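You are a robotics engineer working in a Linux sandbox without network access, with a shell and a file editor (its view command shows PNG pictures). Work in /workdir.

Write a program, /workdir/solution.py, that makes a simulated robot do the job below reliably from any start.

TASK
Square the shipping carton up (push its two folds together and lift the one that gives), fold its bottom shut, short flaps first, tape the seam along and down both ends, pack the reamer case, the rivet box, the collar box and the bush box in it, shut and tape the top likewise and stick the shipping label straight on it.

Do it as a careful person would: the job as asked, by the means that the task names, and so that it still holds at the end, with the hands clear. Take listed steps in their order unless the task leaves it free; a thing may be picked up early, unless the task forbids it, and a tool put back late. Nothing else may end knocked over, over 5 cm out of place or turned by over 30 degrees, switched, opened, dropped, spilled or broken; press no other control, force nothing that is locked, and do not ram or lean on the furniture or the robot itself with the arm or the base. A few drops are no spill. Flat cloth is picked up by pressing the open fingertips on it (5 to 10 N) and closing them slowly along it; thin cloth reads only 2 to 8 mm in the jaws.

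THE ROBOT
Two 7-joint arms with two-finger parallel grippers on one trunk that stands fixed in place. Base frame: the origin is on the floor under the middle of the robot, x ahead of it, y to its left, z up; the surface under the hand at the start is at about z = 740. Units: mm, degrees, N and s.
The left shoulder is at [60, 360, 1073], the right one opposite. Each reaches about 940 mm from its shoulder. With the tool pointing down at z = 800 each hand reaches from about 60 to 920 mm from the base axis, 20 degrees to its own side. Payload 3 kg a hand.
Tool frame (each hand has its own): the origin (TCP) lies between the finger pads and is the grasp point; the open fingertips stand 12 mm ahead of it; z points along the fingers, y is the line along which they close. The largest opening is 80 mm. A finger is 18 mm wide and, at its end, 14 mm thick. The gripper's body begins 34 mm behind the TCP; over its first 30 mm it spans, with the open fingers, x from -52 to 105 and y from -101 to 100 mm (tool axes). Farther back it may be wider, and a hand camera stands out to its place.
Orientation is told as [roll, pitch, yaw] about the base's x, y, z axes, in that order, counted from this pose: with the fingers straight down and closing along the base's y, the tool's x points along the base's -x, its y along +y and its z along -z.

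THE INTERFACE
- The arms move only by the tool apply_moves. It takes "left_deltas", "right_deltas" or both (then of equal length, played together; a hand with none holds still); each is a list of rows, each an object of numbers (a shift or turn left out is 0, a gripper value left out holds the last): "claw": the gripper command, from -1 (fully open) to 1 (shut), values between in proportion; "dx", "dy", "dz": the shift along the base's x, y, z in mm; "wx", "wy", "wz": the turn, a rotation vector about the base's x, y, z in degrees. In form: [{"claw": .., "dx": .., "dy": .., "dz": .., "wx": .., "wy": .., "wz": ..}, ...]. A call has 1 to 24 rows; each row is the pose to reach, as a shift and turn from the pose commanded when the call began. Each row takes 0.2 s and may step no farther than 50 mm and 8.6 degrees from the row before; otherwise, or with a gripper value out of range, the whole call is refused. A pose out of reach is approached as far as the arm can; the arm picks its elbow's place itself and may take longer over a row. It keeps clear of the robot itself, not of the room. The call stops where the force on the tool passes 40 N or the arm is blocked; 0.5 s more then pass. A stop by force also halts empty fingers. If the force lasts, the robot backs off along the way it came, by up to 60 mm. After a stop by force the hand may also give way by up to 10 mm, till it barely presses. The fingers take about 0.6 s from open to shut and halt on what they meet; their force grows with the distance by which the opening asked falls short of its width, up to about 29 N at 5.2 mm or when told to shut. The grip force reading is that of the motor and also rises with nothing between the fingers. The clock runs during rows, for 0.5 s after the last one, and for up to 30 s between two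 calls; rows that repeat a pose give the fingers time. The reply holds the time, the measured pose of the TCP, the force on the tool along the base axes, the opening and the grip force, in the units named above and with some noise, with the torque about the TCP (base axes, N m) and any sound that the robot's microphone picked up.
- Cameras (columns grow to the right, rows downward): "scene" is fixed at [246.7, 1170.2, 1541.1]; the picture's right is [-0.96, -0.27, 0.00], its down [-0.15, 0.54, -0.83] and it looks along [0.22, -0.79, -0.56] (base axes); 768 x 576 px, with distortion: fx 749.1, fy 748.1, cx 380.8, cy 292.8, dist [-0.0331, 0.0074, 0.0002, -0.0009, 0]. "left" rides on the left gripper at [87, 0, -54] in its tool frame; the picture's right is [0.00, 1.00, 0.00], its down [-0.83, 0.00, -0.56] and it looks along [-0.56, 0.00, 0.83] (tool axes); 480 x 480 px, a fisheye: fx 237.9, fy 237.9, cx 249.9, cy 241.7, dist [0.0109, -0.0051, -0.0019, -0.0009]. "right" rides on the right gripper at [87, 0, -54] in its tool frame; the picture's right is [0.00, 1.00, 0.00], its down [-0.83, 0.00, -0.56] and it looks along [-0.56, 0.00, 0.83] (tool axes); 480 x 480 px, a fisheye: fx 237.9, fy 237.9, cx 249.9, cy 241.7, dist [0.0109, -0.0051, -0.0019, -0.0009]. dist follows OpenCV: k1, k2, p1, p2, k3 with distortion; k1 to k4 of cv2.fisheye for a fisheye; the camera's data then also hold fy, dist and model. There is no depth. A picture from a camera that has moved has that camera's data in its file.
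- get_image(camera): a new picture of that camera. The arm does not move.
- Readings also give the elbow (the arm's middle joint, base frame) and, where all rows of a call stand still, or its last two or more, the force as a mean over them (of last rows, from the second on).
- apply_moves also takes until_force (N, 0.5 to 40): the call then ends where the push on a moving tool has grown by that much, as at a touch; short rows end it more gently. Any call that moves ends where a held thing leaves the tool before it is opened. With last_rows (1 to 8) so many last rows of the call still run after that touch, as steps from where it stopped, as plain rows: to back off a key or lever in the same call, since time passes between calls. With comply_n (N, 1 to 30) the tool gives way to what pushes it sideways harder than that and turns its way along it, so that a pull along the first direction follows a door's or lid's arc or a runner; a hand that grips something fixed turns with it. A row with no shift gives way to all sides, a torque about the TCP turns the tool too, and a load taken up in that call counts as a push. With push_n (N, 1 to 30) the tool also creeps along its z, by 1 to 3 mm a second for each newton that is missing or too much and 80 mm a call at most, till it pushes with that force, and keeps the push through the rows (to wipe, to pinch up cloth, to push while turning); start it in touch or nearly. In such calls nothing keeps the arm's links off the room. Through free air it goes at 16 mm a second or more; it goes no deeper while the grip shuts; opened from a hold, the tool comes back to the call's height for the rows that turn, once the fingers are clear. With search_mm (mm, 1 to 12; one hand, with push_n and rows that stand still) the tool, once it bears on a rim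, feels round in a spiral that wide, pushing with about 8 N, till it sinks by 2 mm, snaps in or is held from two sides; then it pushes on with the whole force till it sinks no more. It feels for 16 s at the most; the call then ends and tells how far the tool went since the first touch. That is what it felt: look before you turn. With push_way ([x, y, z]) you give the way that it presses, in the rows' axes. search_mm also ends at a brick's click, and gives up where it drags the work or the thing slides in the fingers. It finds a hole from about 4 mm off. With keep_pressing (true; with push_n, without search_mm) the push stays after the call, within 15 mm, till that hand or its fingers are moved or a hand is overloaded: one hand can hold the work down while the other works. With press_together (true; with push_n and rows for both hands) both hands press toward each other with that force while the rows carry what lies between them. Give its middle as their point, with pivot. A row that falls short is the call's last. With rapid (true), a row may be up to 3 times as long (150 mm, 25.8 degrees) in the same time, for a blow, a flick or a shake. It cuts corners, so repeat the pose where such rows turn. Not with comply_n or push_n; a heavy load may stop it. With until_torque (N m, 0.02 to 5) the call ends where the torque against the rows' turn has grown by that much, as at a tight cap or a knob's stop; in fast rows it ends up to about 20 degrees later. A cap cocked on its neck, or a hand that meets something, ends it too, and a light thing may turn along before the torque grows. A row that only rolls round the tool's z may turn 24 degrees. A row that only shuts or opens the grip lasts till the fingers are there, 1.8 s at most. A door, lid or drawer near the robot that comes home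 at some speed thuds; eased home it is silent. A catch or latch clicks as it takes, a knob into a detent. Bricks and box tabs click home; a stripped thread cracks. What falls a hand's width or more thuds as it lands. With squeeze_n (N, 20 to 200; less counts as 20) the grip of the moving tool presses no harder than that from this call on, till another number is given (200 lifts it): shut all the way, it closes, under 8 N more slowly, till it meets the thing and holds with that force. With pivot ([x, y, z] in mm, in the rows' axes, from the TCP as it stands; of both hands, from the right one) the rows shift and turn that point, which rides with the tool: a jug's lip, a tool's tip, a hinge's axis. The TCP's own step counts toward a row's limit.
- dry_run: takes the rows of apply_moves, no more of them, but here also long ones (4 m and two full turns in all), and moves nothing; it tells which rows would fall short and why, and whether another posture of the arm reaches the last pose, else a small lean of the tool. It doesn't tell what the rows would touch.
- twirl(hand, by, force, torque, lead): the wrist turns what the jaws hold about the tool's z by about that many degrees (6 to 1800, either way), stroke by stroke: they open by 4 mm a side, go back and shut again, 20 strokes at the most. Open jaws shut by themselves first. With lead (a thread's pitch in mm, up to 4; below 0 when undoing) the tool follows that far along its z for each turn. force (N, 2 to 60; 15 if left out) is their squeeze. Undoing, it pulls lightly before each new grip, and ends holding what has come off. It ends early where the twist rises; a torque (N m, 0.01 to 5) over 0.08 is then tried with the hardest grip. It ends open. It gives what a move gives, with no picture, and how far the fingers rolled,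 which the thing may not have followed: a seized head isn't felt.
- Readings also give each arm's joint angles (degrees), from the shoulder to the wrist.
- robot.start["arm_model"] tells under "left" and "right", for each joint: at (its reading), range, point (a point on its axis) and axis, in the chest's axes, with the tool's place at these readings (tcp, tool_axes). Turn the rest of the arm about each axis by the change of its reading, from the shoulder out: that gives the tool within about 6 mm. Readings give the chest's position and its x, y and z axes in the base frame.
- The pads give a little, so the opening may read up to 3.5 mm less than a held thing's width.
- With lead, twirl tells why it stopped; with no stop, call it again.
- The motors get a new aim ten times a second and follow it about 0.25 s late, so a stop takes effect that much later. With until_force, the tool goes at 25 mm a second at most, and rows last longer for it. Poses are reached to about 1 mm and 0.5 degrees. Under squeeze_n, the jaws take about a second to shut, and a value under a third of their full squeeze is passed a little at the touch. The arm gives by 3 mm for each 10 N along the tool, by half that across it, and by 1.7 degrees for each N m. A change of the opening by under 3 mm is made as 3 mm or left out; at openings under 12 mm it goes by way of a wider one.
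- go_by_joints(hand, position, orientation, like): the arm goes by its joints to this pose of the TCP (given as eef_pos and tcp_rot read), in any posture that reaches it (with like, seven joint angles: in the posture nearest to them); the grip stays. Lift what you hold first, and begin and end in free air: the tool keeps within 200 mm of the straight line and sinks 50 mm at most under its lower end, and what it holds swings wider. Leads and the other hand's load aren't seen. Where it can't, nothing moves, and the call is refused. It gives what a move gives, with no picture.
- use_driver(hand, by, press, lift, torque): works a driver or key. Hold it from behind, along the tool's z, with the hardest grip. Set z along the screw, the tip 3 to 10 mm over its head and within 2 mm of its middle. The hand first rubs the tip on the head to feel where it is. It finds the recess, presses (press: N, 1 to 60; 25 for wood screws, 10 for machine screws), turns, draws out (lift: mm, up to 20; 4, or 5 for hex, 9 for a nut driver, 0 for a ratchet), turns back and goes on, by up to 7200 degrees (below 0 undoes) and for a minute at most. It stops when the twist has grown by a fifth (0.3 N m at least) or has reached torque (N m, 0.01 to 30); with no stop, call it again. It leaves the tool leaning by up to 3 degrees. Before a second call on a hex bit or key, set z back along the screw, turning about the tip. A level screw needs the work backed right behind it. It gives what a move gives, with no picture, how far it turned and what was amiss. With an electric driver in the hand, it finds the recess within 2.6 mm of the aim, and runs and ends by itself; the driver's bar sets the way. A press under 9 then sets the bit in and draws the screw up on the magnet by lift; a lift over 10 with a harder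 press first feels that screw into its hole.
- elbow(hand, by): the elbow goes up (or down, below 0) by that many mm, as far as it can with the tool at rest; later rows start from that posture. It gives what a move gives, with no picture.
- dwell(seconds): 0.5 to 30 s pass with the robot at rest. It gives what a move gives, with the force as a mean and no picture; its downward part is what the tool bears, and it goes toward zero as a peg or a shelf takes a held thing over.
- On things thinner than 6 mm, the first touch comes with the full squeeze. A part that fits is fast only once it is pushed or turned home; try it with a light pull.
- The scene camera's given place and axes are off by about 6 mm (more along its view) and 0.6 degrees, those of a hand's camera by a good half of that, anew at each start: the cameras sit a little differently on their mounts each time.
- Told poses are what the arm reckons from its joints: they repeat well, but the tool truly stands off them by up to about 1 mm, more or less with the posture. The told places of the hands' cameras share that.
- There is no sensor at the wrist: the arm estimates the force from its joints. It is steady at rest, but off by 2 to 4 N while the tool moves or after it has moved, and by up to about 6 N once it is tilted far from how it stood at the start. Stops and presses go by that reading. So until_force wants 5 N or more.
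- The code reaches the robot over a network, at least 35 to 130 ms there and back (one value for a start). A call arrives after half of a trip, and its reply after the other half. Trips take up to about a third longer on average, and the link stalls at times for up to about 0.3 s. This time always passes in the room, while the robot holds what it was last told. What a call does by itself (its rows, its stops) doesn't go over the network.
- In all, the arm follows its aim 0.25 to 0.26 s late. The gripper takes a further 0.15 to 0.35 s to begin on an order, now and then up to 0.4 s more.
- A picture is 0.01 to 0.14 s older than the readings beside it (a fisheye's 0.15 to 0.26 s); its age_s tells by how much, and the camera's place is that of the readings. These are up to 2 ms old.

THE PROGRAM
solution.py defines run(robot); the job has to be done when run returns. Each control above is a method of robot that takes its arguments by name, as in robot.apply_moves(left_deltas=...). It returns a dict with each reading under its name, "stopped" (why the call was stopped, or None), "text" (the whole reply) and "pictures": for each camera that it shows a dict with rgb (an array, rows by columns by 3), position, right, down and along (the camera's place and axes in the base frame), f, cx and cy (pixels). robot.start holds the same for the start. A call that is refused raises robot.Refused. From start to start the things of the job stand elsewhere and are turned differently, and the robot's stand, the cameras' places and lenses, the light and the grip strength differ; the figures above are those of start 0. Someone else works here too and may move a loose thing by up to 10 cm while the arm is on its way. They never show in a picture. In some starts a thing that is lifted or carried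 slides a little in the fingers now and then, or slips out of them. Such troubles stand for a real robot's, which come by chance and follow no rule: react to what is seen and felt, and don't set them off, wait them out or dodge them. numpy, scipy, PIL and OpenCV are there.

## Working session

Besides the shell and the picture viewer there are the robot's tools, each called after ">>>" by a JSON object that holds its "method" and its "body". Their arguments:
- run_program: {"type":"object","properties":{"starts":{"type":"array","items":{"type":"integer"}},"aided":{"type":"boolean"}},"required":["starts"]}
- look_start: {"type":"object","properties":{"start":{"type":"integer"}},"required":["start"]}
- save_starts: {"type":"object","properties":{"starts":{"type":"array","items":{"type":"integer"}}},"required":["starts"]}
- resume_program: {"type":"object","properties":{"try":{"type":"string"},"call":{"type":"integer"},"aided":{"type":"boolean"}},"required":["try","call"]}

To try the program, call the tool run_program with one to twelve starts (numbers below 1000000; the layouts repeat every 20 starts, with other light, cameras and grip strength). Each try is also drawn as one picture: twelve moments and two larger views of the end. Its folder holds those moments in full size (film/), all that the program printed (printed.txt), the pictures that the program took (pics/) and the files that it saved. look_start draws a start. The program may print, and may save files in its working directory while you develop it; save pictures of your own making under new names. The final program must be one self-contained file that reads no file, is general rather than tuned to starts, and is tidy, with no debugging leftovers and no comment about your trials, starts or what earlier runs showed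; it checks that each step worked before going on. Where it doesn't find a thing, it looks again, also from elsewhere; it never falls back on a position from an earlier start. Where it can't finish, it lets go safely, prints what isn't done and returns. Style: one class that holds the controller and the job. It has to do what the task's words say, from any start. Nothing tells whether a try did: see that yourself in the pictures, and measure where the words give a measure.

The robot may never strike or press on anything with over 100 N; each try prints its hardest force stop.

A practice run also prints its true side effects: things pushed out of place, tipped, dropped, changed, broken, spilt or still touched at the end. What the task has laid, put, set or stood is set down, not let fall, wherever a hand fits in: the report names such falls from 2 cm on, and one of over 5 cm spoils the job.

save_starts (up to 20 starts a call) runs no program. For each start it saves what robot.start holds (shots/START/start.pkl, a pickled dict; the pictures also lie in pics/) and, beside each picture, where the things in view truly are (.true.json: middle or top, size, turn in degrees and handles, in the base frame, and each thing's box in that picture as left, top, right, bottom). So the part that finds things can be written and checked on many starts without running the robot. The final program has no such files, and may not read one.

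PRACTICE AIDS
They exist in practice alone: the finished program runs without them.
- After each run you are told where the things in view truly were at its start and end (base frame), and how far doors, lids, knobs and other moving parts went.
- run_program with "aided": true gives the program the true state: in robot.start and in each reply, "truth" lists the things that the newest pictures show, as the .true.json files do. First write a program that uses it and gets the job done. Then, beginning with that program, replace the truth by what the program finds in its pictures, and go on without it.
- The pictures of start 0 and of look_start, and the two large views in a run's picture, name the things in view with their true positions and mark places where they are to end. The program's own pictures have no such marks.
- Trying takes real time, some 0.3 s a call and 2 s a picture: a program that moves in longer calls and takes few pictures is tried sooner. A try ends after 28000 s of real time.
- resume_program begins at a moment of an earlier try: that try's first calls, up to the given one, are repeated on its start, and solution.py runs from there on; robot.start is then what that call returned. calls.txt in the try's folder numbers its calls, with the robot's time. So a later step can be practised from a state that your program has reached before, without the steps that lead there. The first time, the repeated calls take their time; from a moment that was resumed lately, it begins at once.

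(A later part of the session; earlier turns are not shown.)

```bash
cd /workdir; ./tp 053_start21 1 '1,110p' 175
```

```text
STEP tape #110
#111 t=248.3 stand_by L [480 501 1060] [0 0 -50] F[-2 -2 0] M[0.38, 0.01, 0.08] o80 R [480 -180 1060] [0 0 50] F[-2 0 -1] M[-0.1, -0.24, 0.04] o80 
#112 t=249.6 go_by_joints R [480 -179 1060] [0 0 50] F[-1 0 0] M[0.12, 0.01, 0.0] o80 
#113 t=252.6 hover_gun R [512 -248 959] [0 0 8] F[0 0 -1] M[-0.1, -0.09, -0.1] o56 
 SEEN red tape gun [422.5 -259.9 769. ] 7.9 fit [0.72] err [-2.5 2.1] 0.9 tilt 0
#115 t=255.3 grasp_gun R [474 -252 829] [0 0 8] F[-1 1 0] M[-0.08, -0.33, -0.02] o50 
#116 t=258.5 grasp_gun R [475 -252 769] [0 0 8] F[0 0 0] M[-0.08, 0.07, 0.05] o50 
#117 t=260.4 grasp_gun R [475 -252 769] [0 0 8] F[1 -1 0] M[0.07, 0.01, 0.06] o22 
#118 t=264.8 tape R [484 6 954] [91 80 2] F[0 -1 -5] M[0.43, 0.15, -0.02] o22 
#119 t=266.0 feel_roller R [484 6 946] [90 80 1] F[1 0 -4] M[0.45, -0.06, 0.22] o22 
#120 t=268.3 feel_roller R [484 6 940] [90 80 1] F[0 -1 -4] M[0.22, 0.21, 0.19] o22 stopped in row 9 (right hand): the force on the tool changed by as much as was asked; the c
#121 t=269.3 feel_roller L [480 501 1060] [0 0 -50] F[-2 0 1] M[0.06, 0.02, 0.1] o80 R [484 6 940] [90 80 1] F[0 -1 -4] M[0.22, 0.21, 0.17] o22 
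#122 t=272.1 run_tape L [432 165 991] [0 -30 -50] F[-2 -1 1] M[0.14, -0.2, 0.26] o60 
#123 t=273.7 run_tape L [433 164 944] [0 -30 -50] F[1 -1 9] M[0.41, 0.1, 0.09] o60 
#124 t=275.7 run_tape L [434 163 934] [0 -30 -50] F[-2 0 9] M[0.17, 0.11, 0.17] o60 stopped in row 7 (left hand): the force on the tool passed its limit at 43 N (the readings 
MISHAP stopped in row 7 (left hand): the force on the tool passed its limit at 43 N (the readings are from after the stop)
#131 t=279.5 return_gun R [483 6 953] [90 80 1] F[0 -1 -4] M[0.15, 0.05, 0.27] o22 
#132 t=283.8 return_gun R [475 -253 783] [0 0 8] F[-1 -1 -1] M[0.03, -0.43, 0.14] o22 
#133 t=285.4 release_gun R [475 -252 769] [0 0 8] F[1 0 1] M[-0.09, -0.27, 0.07] o22 
#134 t=287.4 release_gun R [475 -253 767] [0 0 8] F[-1 0 0] M[0.1, -0.22, -0.12] o56 
#135 t=288.7 release_gun R [474 -253 918] [0 0 8] F[0 -1 -2] M[0.23, -0.02, -0.12] o56 
#141 t=298.6 go_by_joints L [480 501 1060] [0 0 -50] F[0 -2 0] M[0.25, 0.21, -0.04] o80 
#143 t=301.7 go_by_joints R [480 -179 1060] [0 0 50] F[-2 -1 0] M[0.23, -0.26, 0.09] o76 
#144 t=305.3 find_carton L [605 290 1066] [0 -18 -135] F[0 0 1] M[0.05, 0.07, 0.12] o80 R [356 41 1067] [0 -18 45] F[-1 -1 -2] M[0.06, -0.09, -0.01] o76 
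 CARTON [474.6 168.8] yaw -3.5 moved 7 flaps [52 54 92 92] shear 2 fit 0.48; err [0.6 2.3] Bb=52 Bt=1 fbf=52 ftf=2 lbf=89 ltf=0 lw=88 rbf=89 rtf=0
#147 t=308.7 find_carton L [599 294 1066] [0 -18 -135] F[-1 0 1] M[0.21, 0.04, 0.06] o80 R [350 44 1067] [0 -18 45] F[0 -2 -2] M[0.19, 0.07, -0.01] o76 
#150 t=312.7 find_carton L [474 353 1054] [0 -11 -90] F[-1 -1 1] M[0.27, -0.04, -0.03] o80 R [475 -15 1054] [0 -11 90] F[-2 0 0] M[-0.04, -0.17, 0.0] o76 
 CARTON [474.5 168.8] yaw -2.6 moved 0 flaps [54 54 86 86] shear 4 fit 0.49; [474.6 169.4] yaw -4.2 moved 1 flaps [52 54 86 86] shear 1 fit 0.48; err [0.6 2.9] Bb=52 Bt=1 fbf=
 TAPE 0.0
#153 t=317.9 stand_by L [480 502 1060] [0 0 -50] F[0 0 2] M[0.08, 0.04, 0.12] o80 R [480 -179 1060] [0 0 50] F[0 0 0] M[0.31, -0.27, -0.05] o76 
#154 t=320.7 hover_gun R [510 -248 960] [0 0 8] F[0 -1 -2] M[-0.07, -0.17, 0.11] o56 
 SEEN red tape gun [422.8 -256.9 769. ] 8.2 fit [0.73] err [-2.2 2.1] 0.2 tilt 0
#156 t=325.1 find_carton L [600 294 1067] [0 -18 -135] F[-1 -1 0] M[0.16, 0.13, 0.05] o80 R [349 45 1066] [0 -18 45] F[-1 -1 -1] M[0.07, -0.11, 0.16] o56 
 CARTON [474. 168.4] yaw -3.0 moved 1 flaps [52 52 86 92] shear 2 fit 0.47; err [0. 1.9] Bb=52 Bt=1 fbf=52 ftf=2 lbf=89 ltf=0 lw=88 rbf=89 rtf=0
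#159 t=330.1 stand_by L [480 502 1060] [0 0 -50] F[-2 -2 -1] M[0.24, -0.05, 0.0] o80 R [480 -179 1060] [0 0 50] F[0 0 -1] M[0.0, -0.08, 0.02] o56 
#160 t=332.7 hover_gun R [509 -245 959] [0 0 8] F[-1 -1 0] M[0.25, -0.16, 0.1] o56 
 SEEN red tape gun [422.6 -257.1 769. ] 8.2 fit [0.73] err [-2.4 1.9] 0.2 tilt 0
#162 t=335.5 grasp_gun R [474 -250 829] [0 0 8] F[-1 0 0] M[-0.19, -0.04, 0.02] o50 
#163 t=338.6 grasp_gun R [475 -250 769] [0 0 8] F[0 0 0] M[0.0, 0.06, -0.21] o50 
#164 t=340.6 grasp_gun R [475 -250 769] [0 0 8] F[0 -1 0] M[0.05, -0.14, -0.31] o22 
#165 t=344.9 tape R [468 8 954] [89 80 -4] F[0 -1 -5] M[0.34, 0.07, 0.0] o22 
#166 t=346.1 feel_roller R [467 8 946] [88 80 -4] F[0 -2 -3] M[0.09, 0.07, 0.12] o22 
#167 t=348.5 feel_roller R [468 8 940] [88 80 -4] F[0 -2 -3] M[0.15, 0.24, 0.05] o22 stopped in row 9 (right hand): the force on the tool changed by as much as was asked; the 
#168 t=349.5 feel_roller L [480 501 1060] [0 0 -50] F[0 -1 -1] M[0.16, 0.11, 0.07] o80 R [468 8 940] [91 80 -2] F[0 -1 0] M[0.13, 0.22, 0.09] o22 
#169 t=352.3 run_tape L [425 170 991] [0 -30 -53] F[-2 -2 1] M[0.4, -0.02, 0.23] o60 
#170 t=353.9 run_tape L [426 169 944] [0 -30 -53] F[1 -3 6] M[0.33, 0.08, 0.07] o59 
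#171 t=355.8 run_tape L [425 169 933] [0 -30 -53] F[-4 0 25] M[0.09, 0.25, -0.14] o59 
#172 t=358.6 run_tape R [619 161 1061] [91 84 -2] F[0 -2 -4] M[0.33, 0.23, 0.2] o22 
#174 t=361.2 run_tape R [592 161 1061] [90 82 -4] F[6 -2 -4] M[0.19, -0.59, 0.17] o23 
#175 t=363.7 run_tape R [592 161 1100] [90 83 -4] F[4 -1 -6] M[0.4, -0.54, -0.19] o23 
#176 t=366.1 run_tape R [587 162 1118] [92 81 -1] F[2 0 -2] M[0.46, -0.3, 0.16] o22 
#177 t=368.4 run_tape R [524 167 1119] [93 80 0] F[2 -2 7] M[0.25, -0.17, 0.03] o22 
#178 t=371.0 run_tape L [477 228 950] [1 -50 -93] F[-1 0 3] M[0.28, 0.06, 0.3] o60 
#179 t=372.8 run_tape L [477 227 933] [0 -50 -93] F[-6 1 24] M[0.16, 0.45, 0.29] o80 
#180 t=378.1 run_tape R [298 178 1088] [90 49 -3] F[0 -1 2] M[0.26, -0.37, 0.17] o23 
#181 t=379.3 run_tape R [270 179 1084] [90 47 -3] F[0 -2 1] M[0.39, -0.15, 0.15] o23 
#182 t=384.6 run_tape R [187 183 1016] [90 19 -3] F[1 -1 -4] M[0.35, 0.24, 0.22] o22 
#183 t=387.0 run_tape R [174 184 976] [90 10 -3] F[0 -1 -3] M[0.28, 0.49, 0.08] o22 
#184 t=388.9 run_tape R [181 184 976] [90 10 -2] F[-6 1 -3] M[0.17, 0.67, 0.02] o22 
#185 t=391.9 run_tape R [182 184 932] [90 10 -2] F[-3 0 -4] M[0.29, 0.51, 0.12] o22 
#186 t=393.4 run_tape R [223 181 1000] [90 35 -3] F[-1 0 -4] M[0.31, 0.19, -0.21] o22 
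#187 t=394.8 run_tape R [247 180 1020] [90 44 -2] F[0 0 -4] M[0.33, 0.36, 0.17] o22 
#188 t=396.0 run_tape R [266 179 1032] [90 51 -3] F[0 -1 -4] M[0.28, 0.28, 0.14] o22 
#189 t=397.1 run_tape R [286 178 1042] [91 58 -2] F[-4 0 -7] M[0.58, 0.68, 0.05] o22 
#190 t=399.3 run_tape R [276 179 1130] [91 65 -2] F[0 0 -4] M[0.28, 0.02, 0.17] o22 
#191 t=401.5 run_tape L [482 332 1051] [0 -50 -93] F[-1 0 3] M[0.18, 0.11, 0.18] o80 R [447 9 1115] [92 80 -1] F[1 -1 -4] M[0.68, -0.07, 0.44] o22 
#193 t=403.2 return_gun R [459 10 1006] [86 80 -7] F[0 -1 -4] M[0.19, 0.0, 0.21] o22 right hand out of reach, approached as far as the arm can: row 4 (row 4: joint 2, 5 at its
MISHAP a pose is out of reach
#200 t=406.2 return_gun R [460 8 998] [85 80 -8] F[-2 0 -6] M[0.42, 0.17, -0.07] o22 right hand out of reach, approached as far as the arm can: row 2 (row 2: joint 2, 5 at its
#206 t=414.7 go_by_joints L [480 501 1060] [0 0 -50] F[-1 -2 2] M[0.39, 0.12, 0.2] o80 
#208 t=420.3 go_by_joints R [479 -179 1060] [0 0 50] F[0 1 -1] M[-0.13, 0.01, -0.15] o42 
#209 t=423.9 find_carton L [605 291 1066] [0 -18 -135] F[-2 0 1] M[0.04, 0.0, 0.15] o80 R [356 41 1066] [0 -18 45] F[0 -1 -3] M[0.35, -0.21, -0.09] o42 
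 CARTON [571.8 186.3] yaw 4.8 moved 93 flaps [52 54 88 90] shear 1 fit 0.47; err [1.3 1.8] Bb=52 fbf=52 ftf=0 lbf=88 ltf=1 lw=89 rbf=88 rtf=0
#212 t=427.1 find_carton L [696 311 1066] [0 -18 -135] F[1 1 0] M[0.02, 0.36, 0.04] o80 R [447 62 1067] [0 -18 45] F[0 0 -2] M[0.11, -0.18, 0.11] o42 
#215 t=431.1 find_carton L [572 371 1055] [0 -11 -90] F[-1 -1 2] M[0.3, 0.16, 0.0] o80 R [572 2 1054] [0 -11 90] F[0 -1 0] M[0.07, -0.12, 0.07] o42 
 CARTON [571.2 186.5] yaw 5.0 moved 1 flaps [50 54 90 88] shear 1 fit 0.49; [571. 186.6] yaw 5.0 moved 1 flaps [50 52 84 88] shear 1 fit 0.49; err [0.5 2.1] Bb=52 Bt=-0 fbf=52
 TAPE 0.0
#218 t=436.1 stand_by L [480 501 1060] [0 0 -50] F[-2 -2 -1] M[0.38, -0.1, -0.03] o80 R [480 -179 1060] [0 0 50] F[0 0 0] M[-0.01, -0.11, 0.07] o42 
#219 t=438.8 hover_gun R [510 -244 959] [0 0 8] F[0 -1 -1] M[0.04, 0.26, -0.14] o56 
#221 t=443.1 look_over L [547 254 1083] [0 9 -100] F[1 -2 0] M[0.19, 0.36, 0.1] o80 R [547 -254 1083] [0 9 100] F[-1 0 -1] M[0.14, -0.35, 0.07] o80 
#224 t=451.4 look_over L [534 230 1121] [0 19 0] F[-2 2 -2] M[-0.11, 0.26, 0.23] o80 R [535 -230 1120] [0 19 0] F[0 -2 -1] M[0.26, -0.03, 0.1] o80 
#227 t=458.5 look_over L [449 338 1050] [0 19 -40] F[-2 -2 1] M[0.14, -0.01, -0.06] o80 R [449 -338 1050] [0 19 40] F[0 0 0] M[-0.07, -0.12, -0.07] o80 
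#230 t=466.5 look_over L [674 236 1077] [0 14 40] F[-3 -1 0] M[0.16, -0.09, 0.12] o80 R [675 -236 1076] [0 14 -40] F[-1 -1 0] M[0.19, -0.18, -0.01] o80 
 NOT FOUND tape gun [0.19, 0.22, 0.22, 0.23, 0.2]
MISHAP the tape gun cannot be found
#242 t=480.6 go_by_joints L [480 501 1060] [0 0 -50] F[-1 -1 0] M[0.24, -0.04, 0.05] o80 
#244 t=485.0 go_by_joints R [480 -179 1060] [0 0 50] F[0 0 -1] M[0.14, -0.03, 0.12] o80 
#245 t=488.6 find_carton L [605 291 1066] [0 -18 -135] F[-2 2 2] M[-0.03, 0.0, 0.19] o80 R [355 42 1067] [0 -18 45] F[-1 -2 -2] M[0.18, -0.02, 0.13] o80 
 CARTON [572.6 186.3] yaw 4.7 moved 94 flaps [50 54 88 90] shear 1 fit 0.47; err [2.1 1.8] Bb=52 fbf=52 ftf=0 lbf=88 ltf=1 lw=89 rbf=88
#248 t=491.8 find_carton L [697 311 1066] [0 -18 -135] F[3 -1 1] M[0.3, 0.44, 0.09] o80 R [448 61 1066] [0 -18 45] F[-1 -1 -1] M[0.19, -0.15, -0.15] o80 
#251 t=495.7 find_carton L [572 371 1055] [0 -11 -90] F[1 -2 0] M[0.33, 0.3, 0.11] o80 R [573 2 1054] [0 -11 90] F[-1 -1 -1] M[0.13, -0.12, -0.1] o80 
 CARTON [571.2 186.7] yaw 5.1 moved 1 flaps [50 52 90 88] shear 1 fit 0.49; [571.4 186.9] yaw 5.0 moved 1 flaps [50 52 88 88] shear 1 fit 0.50; err [0.9 2.4] Bb=52 Bt=-0 fbf=5
 TAPE 0.0
#254 t=500.7 stand_by L [480 501 1060] [0 0 -50] F[0 -2 0] M[0.26, 0.1, 0.09] o80 R [480 -179 1060] [0 0 50] F[-1 0 -1] M[0.01, -0.21, 0.05] o80 
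#255 t=503.6 hover_gun R [510 -244 960] [0 0 8] F[0 -1 0] M[0.2, 0.03, -0.15] o56 
#257 t=507.9 look_over L [546 253 1083] [0 9 -100] F[-2 -1 1] M[0.19, -0.18, -0.07] o80 R [546 -253 1083] [0 9 100] F[-1 0 0] M[0.07, -0.1, -0.02] o80 
#260 t=516.4 look_over L [534 230 1121] [0 19 0] F[0 -2 -2] M[0.41, 0.16, 0.03] o80 R [535 -230 1121] [0 19 0] F[-1 0 1] M[0.06, -0.14, -0.07] o80 
#263 t=523.8 look_over L [449 338 1050] [0 19 -40] F[0 -3 2] M[0.29, 0.07, 0.06] o80 R [449 -338 1050] [0 19 40] F[1 -1 0] M[0.04, 0.09, -0.09] o80 
#266 t=532.2 look_over L [674 235 1076] [0 14 40] F[-1 -2 0] M[0.28, 0.16, -0.08] o80 R [674 -236 1077] [0 14 -40] F[-1 -1 1] M[0.02, -0.07, -0.1] o80 
 NOT FOUND tape gun [0.18, 0.23, 0.2, 0.23, 0.2]
MISHAP the tape gun cannot be found
#278 t=546.6 go_by_joints L [480 501 1060] [0 0 -50] F[-1 -2 0] M[0.21, 0.03, 0.07] o80 
#280 t=551.0 go_by_joints R [480 -178 1060] [0 0 50] F[0 0 -1] M[0.09, 0.01, 0.06] o80 
#281 t=554.6 find_carton L [605 290 1067] [0 -18 -135] F[-1 -1 -1] M[0.15, -0.11, 0.03] o80 R [356 42 1066] [0 -18 45] F[0 -1 -1] M[0.25, -0.06, 0.07] o80 
 CARTON [572.6 186.4] yaw 4.8 moved 94 flaps [50 54 90 88] shear 2 fit 0.48; err [2.1 1.9] Bb=52 fbf=52 ftf=0 lbf=88 ltf=1 lw=89 rbf=88
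#284 t=557.8 find_carton L [697 311 1067] [0 -18 -135] F[-2 0 2] M[0.0, 0.0, 0.24] o80 R [448 62 1066] [0 -18 45] F[-1 0 -1] M[0.01, -0.31, 0.14] o80 
#287 t=561.7 find_carton L [572 370 1054] [0 -11 -90] F[0 -2 1] M[0.31, 0.07, 0.02] o80 R [573 2 1054] [0 -11 90] F[-1 -1 0] M[0.16, 0.06, 0.07] o80 
 CARTON [570.5 185.8] yaw 5.1 moved 2 flaps [52 54 88 88] shear 1 fit 0.47; [571.2 186.7] yaw 5.1 moved 1 flaps [50 52 84 84] shear 1 fit 0.48; err [0.7 2.2] Bb=52 Bt=-0 fbf=5
 TAPE 0.0
#290 t=566.6 stand_by L [480 501 1060] [0 0 -50] F[1 -2 1] M[0.25, 0.17, 0.14] o80 R [480 -179 1060] [0 0 50] F[-1 -1 0] M[0.2, -0.19, -0.26] o80 
```

```bash
cd /workdir; grep -E "^#(17[0-9]|18[0-9]|19[0-9]|20[0-8]) " runs/053_start21/log.txt | sed 's/M\[[^]]*\]//g; s/  */ /g; s/\[ /[/g' | cut -c1-330; ls runs/053_start21/pics | head -80 | tr '\n' ' '
```

```text
#170 t=353.9 run_tape L [426 169 944] [0 -30 -53] F[1 -3 6] o59 Q[43 -15 -9 163 65 8 -83] stops so far: 1, the hardest at 43 N
#171 t=355.8 run_tape L [425 169 933] [0 -30 -53] F[-4 0 25] o59 Q[46 -12 -12 161 74 7 -91] stops so far: 1, the hardest at 43 N
#172 t=358.6 run_tape R [619 161 1061] [91 84 -2] F[0 -2 -4] o22 Q[-2 39 44 97 99 45 33] stops so far: 1, the hardest at 43 N
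#174 t=361.2 run_tape R [592 161 1061] [90 82 -4] F[6 -2 -4] o23 Q[-3 36 46 102 103 45 28] stops so far: 1, the hardest at 43 N
#175 t=363.7 run_tape R [592 161 1100] [90 83 -4] F[4 -1 -6] o23 Q[-4 32 47 102 102 44 33] stops so far: 1, the hardest at 43 N
#176 t=366.1 run_tape R [587 162 1118] [92 81 -1] F[2 0 -2] o22 Q[-4 30 48 103 102 45 33] stops so far: 1, the hardest at 43 N
#177 t=368.4 run_tape R [524 167 1119] [93 80 0] F[2 -2 7] o22 Q[-7 22 52 113 112 46 26] stops so far: 1, the hardest at 43 N
#178 t=371.0 run_tape L [477 228 950] [1 -50 -93] F[-1 0 3] o60 Q[39 -3 -37 146 62 58 -136] stops so far: 1, the hardest at 43 N
#179 t=372.8 run_tape L [477 227 933] [0 -50 -93] F[-6 1 24] o80 Q[39 0 -37 146 65 59 -139] stops so far: 1, the hardest at 43 N
#180 t=378.1 run_tape R [298 178 1088] [90 49 -3] F[0 -1 2] o23 Q[-4 -8 64 142 146 57 -12] stops so far: 1, the hardest at 43 N
#181 t=379.3 run_tape R [270 179 1084] [90 47 -3] F[0 -2 1] o23 Q[-2 -12 64 144 151 57 -14] stops so far: 1, the hardest at 43 N
#182 t=384.6 run_tape R [187 183 1016] [90 19 -3] F[1 -1 -4] o22 Q[-10 3 82 148 163 60 -65] stops so far: 1, the hardest at 43 N
#183 t=387.0 run_tape R [174 184 976] [90 10 -3] F[0 -1 -3] o22 Q[4 18 68 148 162 61 -88] stops so far: 1, the hardest at 43 N
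#184 t=388.9 run_tape R [181 184 976] [90 10 -2] F[-6 1 -3] o22 Q[3 18 67 148 160 62 -88] stops so far: 1, the hardest at 43 N
#185 t=391.9 run_tape R [182 184 932] [90 10 -2] F[-3 0 -4] o22 Q[10 29 58 146 156 65 -95] stops so far: 1, the hardest at 43 N
#186 t=393.4 run_tape R [223 181 1000] [90 35 -3] F[-1 0 -4] o22 Q[-11 20 76 145 154 56 -61] stops so far: 1, the hardest at 43 N
#187 t=394.8 run_tape R [247 180 1020] [90 44 -2] F[0 0 -4] o22 Q[-18 21 82 144 151 52 -50] stops so far: 1, the hardest at 43 N
#188 t=396.0 run_tape R [266 179 1032] [90 51 -3] F[0 -1 -4] o22 Q[-22 23 85 142 148 48 -42] stops so far: 1, the hardest at 43 N
#189 t=397.1 run_tape R [286 178 1042] [91 58 -2] F[-4 0 -7] o22 Q[-25 28 86 140 145 44 -35] stops so far: 1, the hardest at 43 N
#190 t=399.3 run_tape R [276 179 1130] [91 65 -2] F[0 0 -4] o22 Q[-38 34 106 136 150 30 -32] stops so far: 1, the hardest at 43 N
#191 t=401.5 run_tape L [482 332 1051] [0 -50 -93] F[-1 0 3] o80 Q[29 -16 -42 140 41 71 -124] R [447 9 1115] [92 80 -1] F[1 -1 -4] o22 Q[-48 98 110 132 105 -20 -17] stops so far: 1, the hardest at 43 N
#193 t=403.2 return_gun R [459 10 1006] [86 80 -7] F[0 -1 -4] o22 Q[-48 98 87 118 165 -17 -93] right hand out of reach, approached as far as the arm can: row 4 (row 4: joint 2, 5 at its end (1 is at the shoulder); short by 12.0 mm and 1.0 degrees) stops so far: 1, the hardest at 43 N
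#194 PIC scene Bb=52.2 Bt=-0.1 Bw=90.8 carton [566.0, 261.0, 866.0] yaw -176.0 tilt 90 fbf=51.5 ftf=0.3 lbf=87.6 rbf=87.6 rtf=0.0 rw=89.2
#197 t=404.4 let_go L [482 332 1051] [0 -50 -93] F[-3 1 2] o80 Q[29 -16 -42 140 41 71 -124] R [459 9 1006] [86 80 -7] F[0 0 -4] o22 Q[-48 98 87 118 165 -17 -93] stops so far: 1, the hardest at 43 N
#198 t=405.2 let_go R [459 9 1006] [86 80 -7] F[0 0 -4] o22 Q[-48 98 87 118 165 -17 -93] stops so far: 1, the hardest at 43 N
#200 t=406.2 return_gun R [460 8 998] [85 80 -8] F[-2 0 -6] o22 Q[-48 99 86 118 164 -17 -94] right hand out of reach, approached as far as the arm can: row 2 (row 2: joint 2, 5 at its end (1 is at the shoulder); short by 19.0 mm and 1.0 degrees) stops so far: 1, the hardest at 43 N
#201 t=407.4 let_go L [482 332 1051] [0 -50 -93] F[-4 1 1] o80 Q[29 -16 -42 140 41 71 -124] stops so far: 1, the hardest at 43 N
#202 t=408.1 let_go L [482 332 1051] [0 -50 -93] F[-3 1 1] o80 Q[29 -16 -42 140 41 71 -124] stops so far: 1, the hardest at 43 N
#203 t=409.7 let_go R [460 8 998] [86 80 -7] F[1 -1 -2] o42 Q[-48 99 86 118 164 -17 -94] stops so far: 1, the hardest at 43 N
#204 t=411.0 let_go R [457 -41 1000] [84 80 -9] F[0 0 -1] o42 Q[-56 99 86 122 163 -21 -92] stops so far: 1, the hardest at 43 N
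#205 t=413.6 let_go L [480 501 1060] [0 0 -50] F[0 -2 1] o80 Q[4 -19 -21 139 -8 58 -62] stops so far: 1, the hardest at 43 N
#206 t=414.7 go_by_joints L [480 501 1060] [0 0 -50] F[-1 -2 2] o80 Q[-7 -18 -11 139 -4 58 -66] stops so far: 1, the hardest at 43 N
#207 t=415.8 let_go R [459 -54 1042] [72 70 -11] F[1 0 0] o42 Q[-52 92 92 116 164 -33 -94] right hand out of reach, approached as far as the arm can: row 3 (row 3: joint 5, 6 at its end (1 is at the shoulder); short by 4.0 mm and 3.0 degrees) stops so far: 1, the hardest at 43 N
#208 t=420.3 go_by_joints R [479 -179 1060] [0 0 50] F[0 1 -1] o42 Q[4 -16 19 137 6 58 -31] stops so far: 1, the hardest at 43 N
000_left.json 000_left.png 000_right.json 000_right.png 000_scene.json 000_scene.png 002_left.json 002_left.png 003_right.json 003_right.png 006_left.json 006_left.png 007_right.json 007_right.png 009_left.json 009_left.png 010_right.json 010_right.png 013_left.json 013_left.png 014_right.json 014_right.png 018_left.json 018_left.png 029_left.json 029_left.png 033_left.json 033_left.png 044_left.json 044_left.png 047_left.json 047_left.png 048_right.json 048_right.png 056_left.json 056_left.png 057_right.json 057_right.png 078_left.json 078_left.png 079_right.json 079_right.png 093_left.json 093_left.png 094_right.json 094_right.png 103_left.json 103_left.png 104_right.json 104_right.png 113_left.json 113_left.png 114_right.json 114_right.png 135_left.json 135_left.png 136_right.json 136_right.png 140_right.json 140_right.png 153_scene.json 153_scene.png 154_left.json 154_left.png 155_right.json 155_right.png 158_right.json 158_right.png 174_left.json 174_left.png 175_right.json 175_right.png 178_left.json 178_left.png 179_right.json 179_right.png 181_left.json 181_left.png 182_right.json 182_right.png 
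```

```bash
cd /workdir; for r in 053_start35 053_start23; do echo == $r; grep -E "run_tape|TAPE|feel_roller|STEP tape|CARTON" runs/$r/log.txt | awk '/STEP tape/{c++} c>=1' | sed 's/M\[[^]]*\]//g; s/  */ /g; s/\[ /[/g; s/stops so far.*//' | cut -c1-170 | head -${N:-64}; done | grep -v feel_roller | head -120
```

```text
== 053_start35
STEP tape #129
#141 t=302.6 run_tape L [482 42 991] [0 -30 -50] F[-2 0 1] o60 Q[26 -4 14 146 36 9 -43] 
#142 t=304.2 run_tape L [482 42 945] [0 -30 -50] F[-4 2 7] o60 Q[27 4 16 145 52 3 -58] 
#143 t=306.1 run_tape L [482 42 934] [0 -30 -50] F[-5 1 21] o59 Q[26 6 18 144 59 2 -65] 
#144 t=309.0 run_tape R [677 44 1059] [89 84 -1] F[3 5 2] o22 Q[13 32 8 98 100 72 42] 
#146 t=311.6 run_tape R [651 42 1060] [89 81 -1] F[10 5 1] o22 Q[13 28 9 104 101 72 37] heard: rip
#147 t=314.2 run_tape R [650 42 1100] [88 82 -2] F[8 7 2] o22 Q[13 24 9 104 100 71 41] heard: rip, rip
#148 t=316.5 run_tape R [645 43 1116] [91 81 0] F[5 6 3] o22 Q[13 22 10 105 101 71 42] 
#149 t=318.8 run_tape R [582 44 1118] [90 80 0] F[4 5 10] o22 Q[13 13 11 117 104 70 37] heard: rip, rip
#150 t=321.4 run_tape L [531 102 951] [0 -50 -90] F[-2 -1 2] o60 Q[17 7 1 134 74 49 -129] 
#151 t=323.2 run_tape L [531 102 933] [0 -50 -90] F[-6 -1 22] o80 Q[17 10 2 134 76 49 -132] 
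#152 t=328.5 run_tape R [356 44 1089] [90 48 0] F[4 3 13] o22 Q[20 -15 18 154 123 70 -6] heard: rip, rip, rip, rip
#153 t=329.7 run_tape R [328 44 1085] [90 46 0] F[6 5 11] o22 Q[24 -18 17 158 126 69 -9] heard: rip
#154 t=335.0 run_tape R [245 44 1015] [90 19 0] F[2 4 0] o22 Q[27 -16 26 168 140 73 -48] 
#155 t=337.3 run_tape R [232 44 976] [90 10 0] F[3 7 0] o22 Q[26 -8 27 168 142 77 -66] 
#156 t=339.3 run_tape R [238 45 975] [90 10 0] F[-6 5 2] o22 Q[25 -7 27 167 141 77 -65] heard: rip
#157 t=342.2 run_tape R [238 44 931] [90 10 0] F[-4 5 2] o22 Q[23 6 25 164 138 81 -74] heard: rip, rip
#158 t=343.8 run_tape R [281 44 1000] [90 35 0] F[1 5 3] o22 Q[22 -8 24 163 134 75 -35] 
#159 t=345.1 run_tape R [304 44 1019] [90 44 0] F[1 4 2] o22 Q[22 -10 22 161 131 74 -23] 
#160 t=346.2 run_tape R [323 44 1031] [90 51 0] F[-2 5 2] o22 Q[21 -10 20 158 128 73 -13] heard: snap
#161 t=348.4 run_tape R [333 44 1129] [90 64 0] F[3 6 0] o22 Q[24 -24 18 156 124 66 17] 
#162 t=350.5 run_tape L [531 207 1051] [0 -50 -90] F[-2 0 2] o80 Q[9 -7 -6 136 58 63 -120] R [513 -116 1114] [91 80 1] F[3 6 0] o22 Q[8 -3 -2 139 94 86 34] 
 CARTON [533.2 45.3] yaw 0.5 moved 3 flaps [78 76 90 90] shear 3 fit 0.39; err [1.2 0.3] Bb=90 fbf=90 lbf=90 ltf=0 lw=88 rbf=90
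 TAPE 1.0
 CARTON [549.3 42.5] yaw -1.2 moved 4 flaps [78 80 68 86] shear 0 fit 0.35; err [3.3 0.5] Bb=90 Bt=0 fbf=90 ftf=1 lbf=90 rbf=90 rtf=0
 TAPE 0.0
 CARTON [524.8 42.7] yaw -0.3 moved 1 flaps [6 0 -2 4] shear -1 fit 0.43; err [0.3 0.7] Bt=0 ftf=1 ltf=0 lw=88 rbf=90 rtf=0
 CARTON [525.1 43.8] yaw -0.8 moved 1 flaps [-48 -48 0 0] shear -1 fit 0.45; err [0.6 0.8] Bt=-49 ftf=-49 ltf=0 lw=88 rbf=90 rtf=0
 CARTON [524.8 44.4] yaw -0.4 moved 1 flaps [-50 -52 -2 -14] shear 0 fit 0.48; [524.8 41.2] yaw -0.3 moved 3 flaps [-54 -52 -2 -10] shear 0 fit 0.50; [526.7 43.8] yaw 0.5
 CARTON [526.5 46.6] yaw -0.1 moved 1 flaps [52 48 88 90] shear 0 fit 0.46; err [1. -0.4] Bt=49 ftf=52 lbf=90 ltf=88 lw=88 rtf=88
STEP tape #281
#292 t=631.5 run_tape L [477 46 918] [0 -30 -50] F[-1 0 2] o60 Q[48 8 -3 142 75 3 -79] 
#293 t=633.0 run_tape L [477 45 872] [0 -30 -50] F[-2 -1 9] o59 Q[46 16 0 135 101 2 -105] 
#294 t=635.0 run_tape L [477 45 860] [0 -30 -50] F[-2 0 21] o59 Q[47 18 -2 133 108 3 -112] 
#295 t=637.7 run_tape R [672 46 987] [89 84 -1] F[3 5 2] o22 Q[-4 43 30 97 91 63 35] 
#297 t=640.3 run_tape R [646 45 988] [90 82 0] F[10 7 2] o22 Q[-5 39 31 103 93 63 30] heard: rip
#298 t=642.9 run_tape R [646 46 1027] [89 82 -1] F[10 7 -1] o22 Q[-6 35 32 104 93 63 33] heard: rip, rip
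#299 t=645.2 run_tape R [640 47 1043] [90 82 0] F[3 6 3] o22 Q[-6 32 32 105 94 63 34] 
#300 t=647.5 run_tape R [578 46 1044] [90 80 0] F[3 5 8] o22 Q[-9 24 35 118 100 64 27] heard: rip, rip
#301 t=650.1 run_tape L [526 105 878] [0 -50 -90] F[-3 0 4] o60 Q[27 17 -8 133 83 49 -140] 
#302 t=651.8 run_tape L [526 105 859] [0 -50 -90] F[-6 1 22] o80 Q[26 20 -8 132 85 50 -142] 
#303 t=657.2 run_tape R [352 47 1015] [90 48 0] F[6 6 12] o22 Q[-5 -4 43 154 125 75 -17] heard: rip, rip, rip, rip
#304 t=658.3 run_tape R [324 46 1011] [90 46 0] F[5 4 9] o22 Q[-3 -7 44 158 129 76 -19] heard: rip
#305 t=663.7 run_tape R [240 48 942] [90 19 0] F[2 4 4] o22 Q[1 4 49 164 138 78 -64] 
#306 t=666.0 run_tape R [227 47 902] [90 10 0] F[4 5 2] o22 Q[0 18 46 162 135 77 -85] 
#307 t=667.9 run_tape R [232 47 902] [90 11 0] F[-7 4 1] o22 Q[0 18 45 162 134 77 -84] heard: rip
#308 t=670.9 run_tape R [232 46 858] [90 11 0] F[-9 5 3] o22 Q[3 30 38 157 129 77 -92] heard: rip, rip, snap, rip
#309 t=672.6 run_tape R [275 47 927] [90 35 0] F[-1 5 0] o22 Q[-6 13 48 159 130 75 -52] 
#310 t=673.9 run_tape R [299 47 946] [90 44 0] F[-1 5 0] o22 Q[-7 9 48 158 129 74 -37] heard: snap, rip, snap, rip
#311 t=675.8 run_tape R [328 46 1056] [90 64 0] F[4 6 1] o22 Q[-6 -19 47 158 130 77 10] 
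#312 t=677.7 run_tape L [526 210 977] [0 -50 -90] F[-1 -2 2] o80 Q[19 0 -15 138 63 59 -130] R [508 -113 1041] [90 80 0] F[4 6 2] o22 Q[-23 6 29 140 93 84 25] heard: snap
 CARTON [528.7 47.8] yaw -0.4 moved 3 flaps [80 78 92 92] shear -1 fit 0.36; err [1.7 0.8] Bt=90 ftf=90 lbf=90 ltf=90 lw=88 rtf=90
 TAPE 1.0
== 053_start23
STEP tape #120
#131 t=300.0 run_tape L [480 53 991] [0 -30 -51] F[-1 1 -1] o60 Q[27 -5 13 147 40 10 -49] 
#132 t=301.6 run_tape L [480 53 945] [0 -30 -51] F[1 1 7] o60 Q[29 2 13 145 58 4 -65] 
#133 t=303.6 run_tape L [480 53 933] [0 -30 -51] F[-3 1 16] o59 Q[29 5 15 144 65 3 -72] 
#134 t=306.6 run_tape R [673 51 1060] [91 84 0] F[4 -5 -5] o22 Q[14 31 8 99 102 71 41] 
#136 t=309.4 run_tape R [646 51 1061] [91 82 0] F[9 -4 -5] o22 Q[14 27 9 105 103 70 37] heard: rip
#137 t=312.1 run_tape R [647 50 1100] [90 82 -1] F[7 -4 -5] o22 Q[14 24 9 104 102 70 41] heard: rip, rip
#138 t=314.5 run_tape R [641 52 1116] [90 82 -1] F[5 -4 -2] o22 Q[14 22 10 105 102 69 42] 
#139 t=317.1 run_tape R [578 53 1118] [91 80 0] F[5 -4 5] o22 Q[14 13 12 117 106 69 36] heard: rip, rip
#140 t=319.7 run_tape L [529 111 951] [0 -50 -91] F[-1 2 1] o60 Q[19 7 -2 135 73 51 -130] heard: rip
#141 t=321.6 run_tape L [530 111 932] [0 -50 -91] F[-3 1 18] o80 Q[19 10 -2 134 75 51 -132] 
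#142 t=327.0 run_tape R [352 56 1089] [90 48 -1] F[5 -4 6] o22 Q[21 -14 19 153 126 68 -7] heard: rip, rip, rip, rip
#143 t=328.2 run_tape R [324 56 1086] [90 46 0] F[4 -4 5] o22 Q[26 -17 18 157 129 67 -10] 
#144 t=333.7 run_tape R [241 58 1015] [90 19 -1] F[3 -4 -3] o22 Q[29 -15 27 166 144 71 -50] 
#145 t=336.1 run_tape R [228 58 976] [90 10 -1] F[3 -4 -4] o22 Q[28 -6 28 166 145 76 -66] 
#146 t=338.2 run_tape R [233 58 975] [90 11 -1] F[-7 -4 -3] o22 Q[27 -6 28 166 144 75 -66] 
#147 t=341.2 run_tape R [234 58 931] [90 11 0] F[-4 -4 -4] o22 Q[25 6 26 163 141 79 -74] 
#148 t=342.8 run_tape R [276 57 1000] [90 35 -1] F[2 -4 -5] o22 Q[24 -8 25 162 137 73 -36] 
#149 t=344.3 run_tape R [299 56 1020] [90 44 -1] F[0 -4 -5] o22 Q[23 -9 23 160 134 72 -23] 
#150 t=345.5 run_tape R [318 56 1031] [90 51 -1] F[-2 -5 -3] o22 Q[22 -9 21 158 131 71 -14] heard: snap
#151 t=347.6 run_tape R [330 56 1128] [90 64 0] F[4 -4 -4] o22 Q[25 -23 18 155 126 64 15] 
#152 t=349.6 run_tape L [530 217 1051] [0 -50 -91] F[1 1 1] o80 Q[11 -6 -9 135 56 65 -121] R [506 -107 1114] [90 80 -1] F[3 -4 -4] o22 Q[9 -4 -2 140 96 84 34] 
 CARTON [529.1 45.8] yaw 1.5 moved 8 flaps [80 76 86 88] shear 2 fit 0.38; err [1.6 3.3] Bb=90 Bt=1 fbf=90 lbf=90 ltf=0 lw=89 rbf=90 rtf=0
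 TAPE 0.0
 CARTON [528.6 44.6] yaw 1.1 moved 9 flaps [56 60 88 88] shear 1 fit 0.34; err [1.1 2.1] Bb=90 fbf=90 lbf=90 ltf=0 lw=89 rbf=90 rtf=0
 CARTON [529.2 46.1] yaw 1.0 moved 2 flaps [80 76 92 86] shear 1 fit 0.38; err [1.7 3.6] Bb=90 fbf=90 lbf=90 ltf=0 lw=89 rbf=90 rtf=0
 TAPE 0.0
 CARTON [529.2 45.4] yaw 1.2 moved 1 flaps [40 68 86 86] shear 1 fit 0.36; err [1.7 2.9] Bb=90 fbf=90 lbf=90 ltf=0 lw=89 rbf=90 rtf=0
#196 t=429.8 run_tape L [481 43 991] [0 -30 -49] F[-2 0 -1] o60 Q[27 -4 14 147 36 8 -42] 
#197 t=431.5 run_tape L [481 43 943] [0 -30 -49] F[0 -1 0] o60 Q[29 4 15 145 54 2 -59] 
#198 t=433.5 run_tape L [481 43 933] [0 -31 -49] F[-2 0 17] o60 Q[27 6 18 144 61 1 -66] 
#199 t=436.4 run_tape R [675 49 1060] [94 84 5] F[4 -4 -5] o22 Q[13 33 8 97 99 73 42] 
#201 t=439.1 run_tape R [649 47 1061] [92 82 3] F[10 -5 -3] o22 Q[13 29 9 103 100 73 38] heard: rip
#202 t=441.8 run_tape R [648 46 1100] [91 82 3] F[10 -5 -5] o22 Q[13 25 10 103 100 72 42] heard: rip
#203 t=444.2 run_tape R [642 48 1116] [90 82 2] F[4 -5 -3] o22 Q[13 23 10 104 99 72 43] 
#204 t=446.7 run_tape R [580 47 1118] [92 80 3] F[4 -5 4] o22 Q[13 14 12 116 103 72 37] heard: rip, rip
#205 t=449.4 run_tape L [528 104 951] [0 -50 -89] F[-1 4 0] o60 Q[19 6 0 135 75 48 -129] heard: rip
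#206 t=451.2 run_tape L [528 103 932] [0 -50 -89] F[-4 0 17] o80 Q[19 9 0 135 77 48 -132] 
#207 t=456.6 run_tape R [354 42 1089] [90 48 2] F[4 -6 4] o22 Q[19 -15 18 154 121 71 -6] heard: rip, rip, rip, rip
#208 t=457.9 run_tape R [326 41 1086] [90 46 1] F[5 -5 5] o22 Q[24 -18 16 158 124 70 -8] heard: rip
#209 t=463.3 run_tape R [242 40 1014] [90 19 1] F[3 -4 -4] o22 Q[27 -17 25 168 138 74 -48] 
#210 t=465.8 run_tape R [230 39 976] [90 10 2] F[3 -6 -4] o22 Q[26 -8 26 168 139 77 -65] 
#211 t=467.8 run_tape R [235 40 975] [90 11 2] F[-7 -6 -2] o22 Q[25 -8 26 167 138 77 -64] heard: rip
#212 t=470.9 run_tape R [236 40 931] [90 11 2] F[-3 -4 -3] o22 Q[23 5 24 165 135 80 -73] heard: rip, rip
#213 t=472.6 run_tape R [278 40 1000] [90 35 1] F[1 -4 -4] o22 Q[22 -9 23 164 132 76 -35] 
#214 t=474.0 run_tape R [301 41 1019] [90 44 1] F[0 -4 -5] o22 Q[22 -10 21 161 129 74 -22] 
#215 t=475.2 run_tape R [320 41 1031] [90 51 1] F[-1 -5 -4] o22 Q[21 -10 20 159 126 74 -12] heard: snap
#216 t=477.3 run_tape R [332 41 1128] [91 64 2] F[3 -5 -4] o22 Q[24 -24 17 156 122 68 17] 
#217 t=479.5 run_tape L [526 209 1050] [0 -50 -89] F[-1 1 0] o80 Q[11 -8 -8 138 59 62 -120] R [514 -115 1114] [91 80 3] F[3 -5 -4] o22 Q[8 -2 -3 138 93 87 34] 
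 CARTON [532.2 46.9] yaw 2.0 moved 3 flaps [80 76 90 86] shear 1 fit 0.37; err [1.7 3.9] Bb=90 fbf=90 lbf=90 ltf=0 lw=89 rbf=90 rtf=0
 TAPE 1.0
 CARTON [548. 49.9] yaw -0.3 moved 5 flaps [78 82 66 86] shear 0 fit 0.41; err [3.5 3.4] Bb=90 Bt=0 fbf=90 ftf=2 lbf=90 ltf=0 rbf=90 rtf=0
 TAPE 0.0
 CARTON [524.9 49. ] yaw -0.3 moved 3 flaps [2 0 4 4] shear 0 fit 0.42; err [0.9 3. ] Bb=90 Bt=0 ftf=1 lbf=90 ltf=0 lw=89 rbf=90 rtf=0
 CARTON [525.6 49.3] yaw -1.1 moved 1 flaps [-46 -52 0 2] shear 0 fit 0.44; err [1.6 3.3] Bb=90 Bt=-49 ftf=-49 lbf=90 ltf=0 lw=89 rbf=90 rtf=0
 CARTON [526. 48.7] yaw -0.2 moved 1 flaps [-48 -54 -2 -8] shear 1 fit 0.51; [525.2 49.1] yaw -1.1 moved 0 flaps [-46 -52 0 2] shear -1 fit 0.42; err [1.2 3.1] Bt=-49 ftf
 CARTON [525.3 46.4] yaw -0.5 moved 3 flaps [-50 -50 -4 -8] shear 0 fit 0.51; [527. 48.3] yaw -0.2 moved 2 flaps [-48 -52 -2 0] shear 0 fit 0.46; [526.3 51.2] yaw -0.7 mo
 CARTON [526.3 52.3] yaw -1.1 moved 1 flaps [52 50 90 92] shear 0 fit 0.45; err [1.3 2.3] Bt=49 ftf=51 lbf=90 ltf=87 lw=89 rbf=90 rtf=87
```

```bash
cd /workdir; grep -E "run_tape|TAPE|STEP tape|CARTON|MISHAP|return_gun" runs/052_start21/log.txt | awk '/STEP tape/{c++} c>=1' | sed 's/M\[[^]]*\]//g; s/  */ /g; s/\[ /[/g; s/stops so far.*//' | cut -c1-150 | grep -v "^ CARTON" | head -64; ls runs | grep -E "start(1|21)$" | tr '\n' ' '; cat dev/st.py
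```

```text
STEP tape #108
#123 t=276.0 run_tape R [628 165 1060] [90 84 0] F[-1 -1 -4] o22 Q[-2 43 46 93 90 47 38] 
#125 t=278.7 run_tape R [602 164 1060] [89 82 0] F[6 0 -5] o23 Q[-4 40 48 99 94 46 34] 
#126 t=281.2 run_tape R [601 164 1100] [89 83 0] F[5 -2 -5] o23 Q[-5 36 49 99 94 46 38] 
#127 t=283.6 run_tape R [596 165 1116] [92 81 3] F[4 -2 -2] o22 Q[-5 34 49 99 95 46 38] 
#128 t=285.9 run_tape R [533 165 1118] [91 80 2] F[2 -1 4] o22 Q[-9 26 54 110 104 47 30] 
#129 t=288.5 run_tape L [482 222 958] [1 -50 -90] F[0 1 3] o60 Q[71 -11 -68 148 58 49 -131] 
#130 t=290.2 run_tape L [483 222 933] [0 -50 -90] F[-2 1 6] o80 Q[75 -1 -72 147 68 55 -138] 
#131 t=295.6 run_tape R [307 161 1087] [90 49 1] F[0 -1 3] o23 Q[-10 -12 66 143 140 63 -7] 
#132 t=296.9 run_tape R [278 161 1083] [90 47 1] F[-1 -2 2] o23 Q[-6 -16 65 146 144 63 -8] 
#133 t=302.2 run_tape R [196 160 1015] [90 19 1] F[0 -1 -3] o22 Q[-13 -20 85 154 161 70 -43] 
#134 t=304.6 run_tape R [183 160 976] [90 10 1] F[1 -1 -4] o22 Q[-29 -18 103 154 164 73 -57] 
#135 t=306.5 run_tape R [190 160 976] [90 10 1] F[-3 -2 -5] o22 Q[-31 -19 104 154 163 74 -56] heard: rip
#136 t=309.5 run_tape R [191 160 932] [90 10 1] F[-3 -2 -4] o22 Q[-56 -20 128 152 164 80 -60] heard: rip
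#137 t=311.0 run_tape R [231 161 1000] [90 35 1] F[1 -1 -4] o22 Q[-56 -4 121 150 151 67 -39] 
#138 t=312.4 run_tape R [255 161 1019] [90 44 1] F[0 -2 -4] o22 Q[-58 -1 119 148 146 63 -29] 
#139 t=313.6 run_tape R [274 161 1032] [90 51 1] F[-1 0 -4] o22 Q[-58 -1 117 146 144 62 -20] heard: snap
#140 t=315.6 run_tape R [284 162 1128] [90 65 1] F[0 0 -3] o22 Q[-62 19 124 140 136 40 -7] 
#141 t=317.7 run_tape L [480 327 1057] [0 -50 -90] F[-2 0 2] o80 Q[48 -28 -59 144 30 61 -112] R [464 3 1114] [90 80 1] F[-1 -1 -2] o22 Q[-71 31 103 14
#143 t=320.3 return_gun R [485 4 955] [89 80 0] F[0 -1 -5] o22 Q[-41 42 66 134 91 49 9] 
#144 t=324.7 return_gun R [475 -253 784] [0 0 8] F[0 0 -3] o22 Q[-11 20 20 148 -29 15 28] 
 TAPE 0.0
MISHAP the tape does not run along the seam and down both ends
 TAPE 0.0
MISHAP stopped in row 7 (left hand): the force on the tool passed its limit at 43 N (the readings are from after the stop)
 TAPE 0.0
#239 t=487.7 run_tape R [629 167 1060] [91 84 -1] F[0 -1 -3] o22 Q[-1 42 45 94 94 45 36] 
#241 t=490.4 run_tape R [602 167 1060] [90 82 -2] F[5 -1 -5] o23 Q[-3 39 47 99 98 45 31] 
#242 t=492.9 run_tape R [601 168 1100] [90 82 -2] F[3 -2 -5] o23 Q[-4 35 48 99 98 44 35] 
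#243 t=495.3 run_tape R [597 168 1116] [90 81 -2] F[2 -2 -3] o22 Q[-4 33 48 100 97 44 36] 
#244 t=497.6 run_tape R [533 170 1118] [92 80 1] F[2 -1 6] o22 Q[-8 25 53 110 107 46 28] 
#245 t=500.3 run_tape L [484 230 958] [0 -50 -91] F[0 0 1] o60 Q[41 -4 -39 146 62 57 -134] 
#246 t=502.1 run_tape L [484 230 934] [0 -50 -91] F[-2 1 5] o80 Q[41 1 -39 146 66 58 -139] 
#247 t=507.4 run_tape R [307 175 1088] [91 49 -1] F[1 0 3] o22 Q[-8 -8 65 141 143 59 -11] 
#248 t=508.6 run_tape R [279 175 1084] [91 47 -1] F[2 0 3] o22 Q[-5 -12 66 144 147 60 -13] 
#249 t=514.0 run_tape R [196 177 1015] [90 19 -1] F[-1 -1 -5] o22 Q[-17 -11 89 150 161 64 -51] 
#250 t=516.3 run_tape R [182 177 975] [90 10 -1] F[-3 0 -2] o22 Q[-58 -9 131 150 164 69 -67] 
#251 t=518.3 run_tape R [190 178 976] [90 10 -1] F[-7 -1 -3] o23 Q[-58 -9 130 150 162 69 -66] 
#252 t=521.2 run_tape R [190 177 931] [90 10 -1] F[-4 -2 -3] o23 Q[-79 -16 151 149 164 76 -68] 
#253 t=522.8 run_tape R [232 176 1001] [90 34 -1] F[-1 -1 -5] o22 Q[-74 -5 140 148 155 65 -41] 
#254 t=524.1 run_tape R [256 176 1019] [90 44 -1] F[1 0 -5] o22 Q[-74 -3 138 146 151 63 -30] 
#255 t=525.3 run_tape R [274 175 1032] [90 51 -1] F[-2 -1 -3] o22 Q[-75 -2 136 144 148 61 -20] 
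#256 t=526.4 run_tape R [294 175 1042] [90 58 -1] F[-5 0 -2] o22 Q[-76 -2 134 142 145 60 -11] 
#257 t=528.6 run_tape R [285 175 1129] [90 65 -1] F[1 -1 -5] o22 Q[-72 13 135 139 142 43 -5] 
#258 t=531.4 run_tape L [487 334 1058] [0 -50 -92] F[-3 -1 1] o80 Q[32 -17 -45 140 40 70 -122] R [460 11 1114] [91 80 0] F[0 0 -3] o22 Q[-82 18 112 14
#260 t=533.5 return_gun R [480 11 953] [89 80 -3] F[0 -1 -4] o22 Q[-98 -33 121 139 128 101 24] 
#261 t=537.8 return_gun R [467 -252 783] [0 0 9] F[1 -2 -2] o22 Q[-79 -70 107 143 91 64 -47] 
 TAPE 0.0
MISHAP the tape does not run along the seam and down both ends
 TAPE 0.0
#323 t=648.8 run_tape R [636 164 1059] [92 84 3] F[1 -1 -3] o22 Q[-2 44 46 92 90 47 38] 
#325 t=651.4 run_tape R [610 162 1060] [92 82 2] F[6 -1 -3] o23 Q[-4 41 48 98 93 46 34] 
#326 t=654.0 run_tape R [609 163 1100] [92 82 2] F[3 -2 -5] o23 Q[-5 37 49 98 93 46 38] 
#327 t=656.3 run_tape R [604 164 1116] [91 82 1] F[2 0 -2] o22 Q[-5 35 49 98 93 46 38] 
#328 t=658.7 run_tape R [541 164 1118] [93 80 3] F[2 1 6] o22 Q[-10 27 54 110 103 47 30] 
#329 t=661.4 run_tape L [489 221 958] [0 -50 -90] F[-2 2 2] o60 Q[73 -8 -69 146 60 52 -132] 
#330 t=663.2 run_tape L [490 222 934] [0 -51 -90] F[-3 1 6] o80 Q[74 3 -71 145 70 59 -139] 
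#331 t=668.7 run_tape R [314 161 1088] [90 49 1] F[0 0 1] o22 Q[-13 -10 67 143 138 63 -7] 
#332 t=669.9 run_tape R [287 160 1084] [90 47 1] F[2 -1 2] o23 Q[-9 -15 66 146 143 64 -8] 
#333 t=675.2 run_tape R [204 159 1015] [90 19 1] F[1 -1 -4] o22 Q[-15 -19 85 153 159 70 -43] 
#334 t=677.6 run_tape R [191 159 976] [90 10 1] F[2 -1 -4] o22 Q[-29 -21 102 154 163 75 -55] 
#335 t=679.5 run_tape R [198 160 976] [90 10 1] F[-5 0 -5] o22 Q[-31 -22 103 153 163 76 -53] heard: rip 
#336 t=682.5 run_tape R [198 160 932] [90 10 1] F[-4 -2 -4] o22 Q[-53 -22 125 152 164 81 -58] heard: rip, rip 
#337 t=684.1 run_tape R [240 160 1000] [90 34 1] F[1 -1 -5] o22 Q[-54 -6 117 150 150 69 -38] 
034_start1 035_start1 052_start21 053_start21 # usage: st.py RUN N 'body'  -> src/r.py
import sys,glob,pickle,base64
f=[f for f in sorted(glob.glob(f'/workdir/runs/{sys.argv[1]}/state_*.pkl')) if int(f[-8:-4])<=int(sys.argv[2])][-1]; print(f)
open('/workdir/src/r.py','w').write(f"STATE={base64.b64encode(open(f,'rb').read())!r}\n@dev\ndef run(s):\n    s.restore(); s.n={sys.argv[2]}\n    {sys.argv[3]}\n")
import os; os.system('/workdir/src/mk r.py')
```

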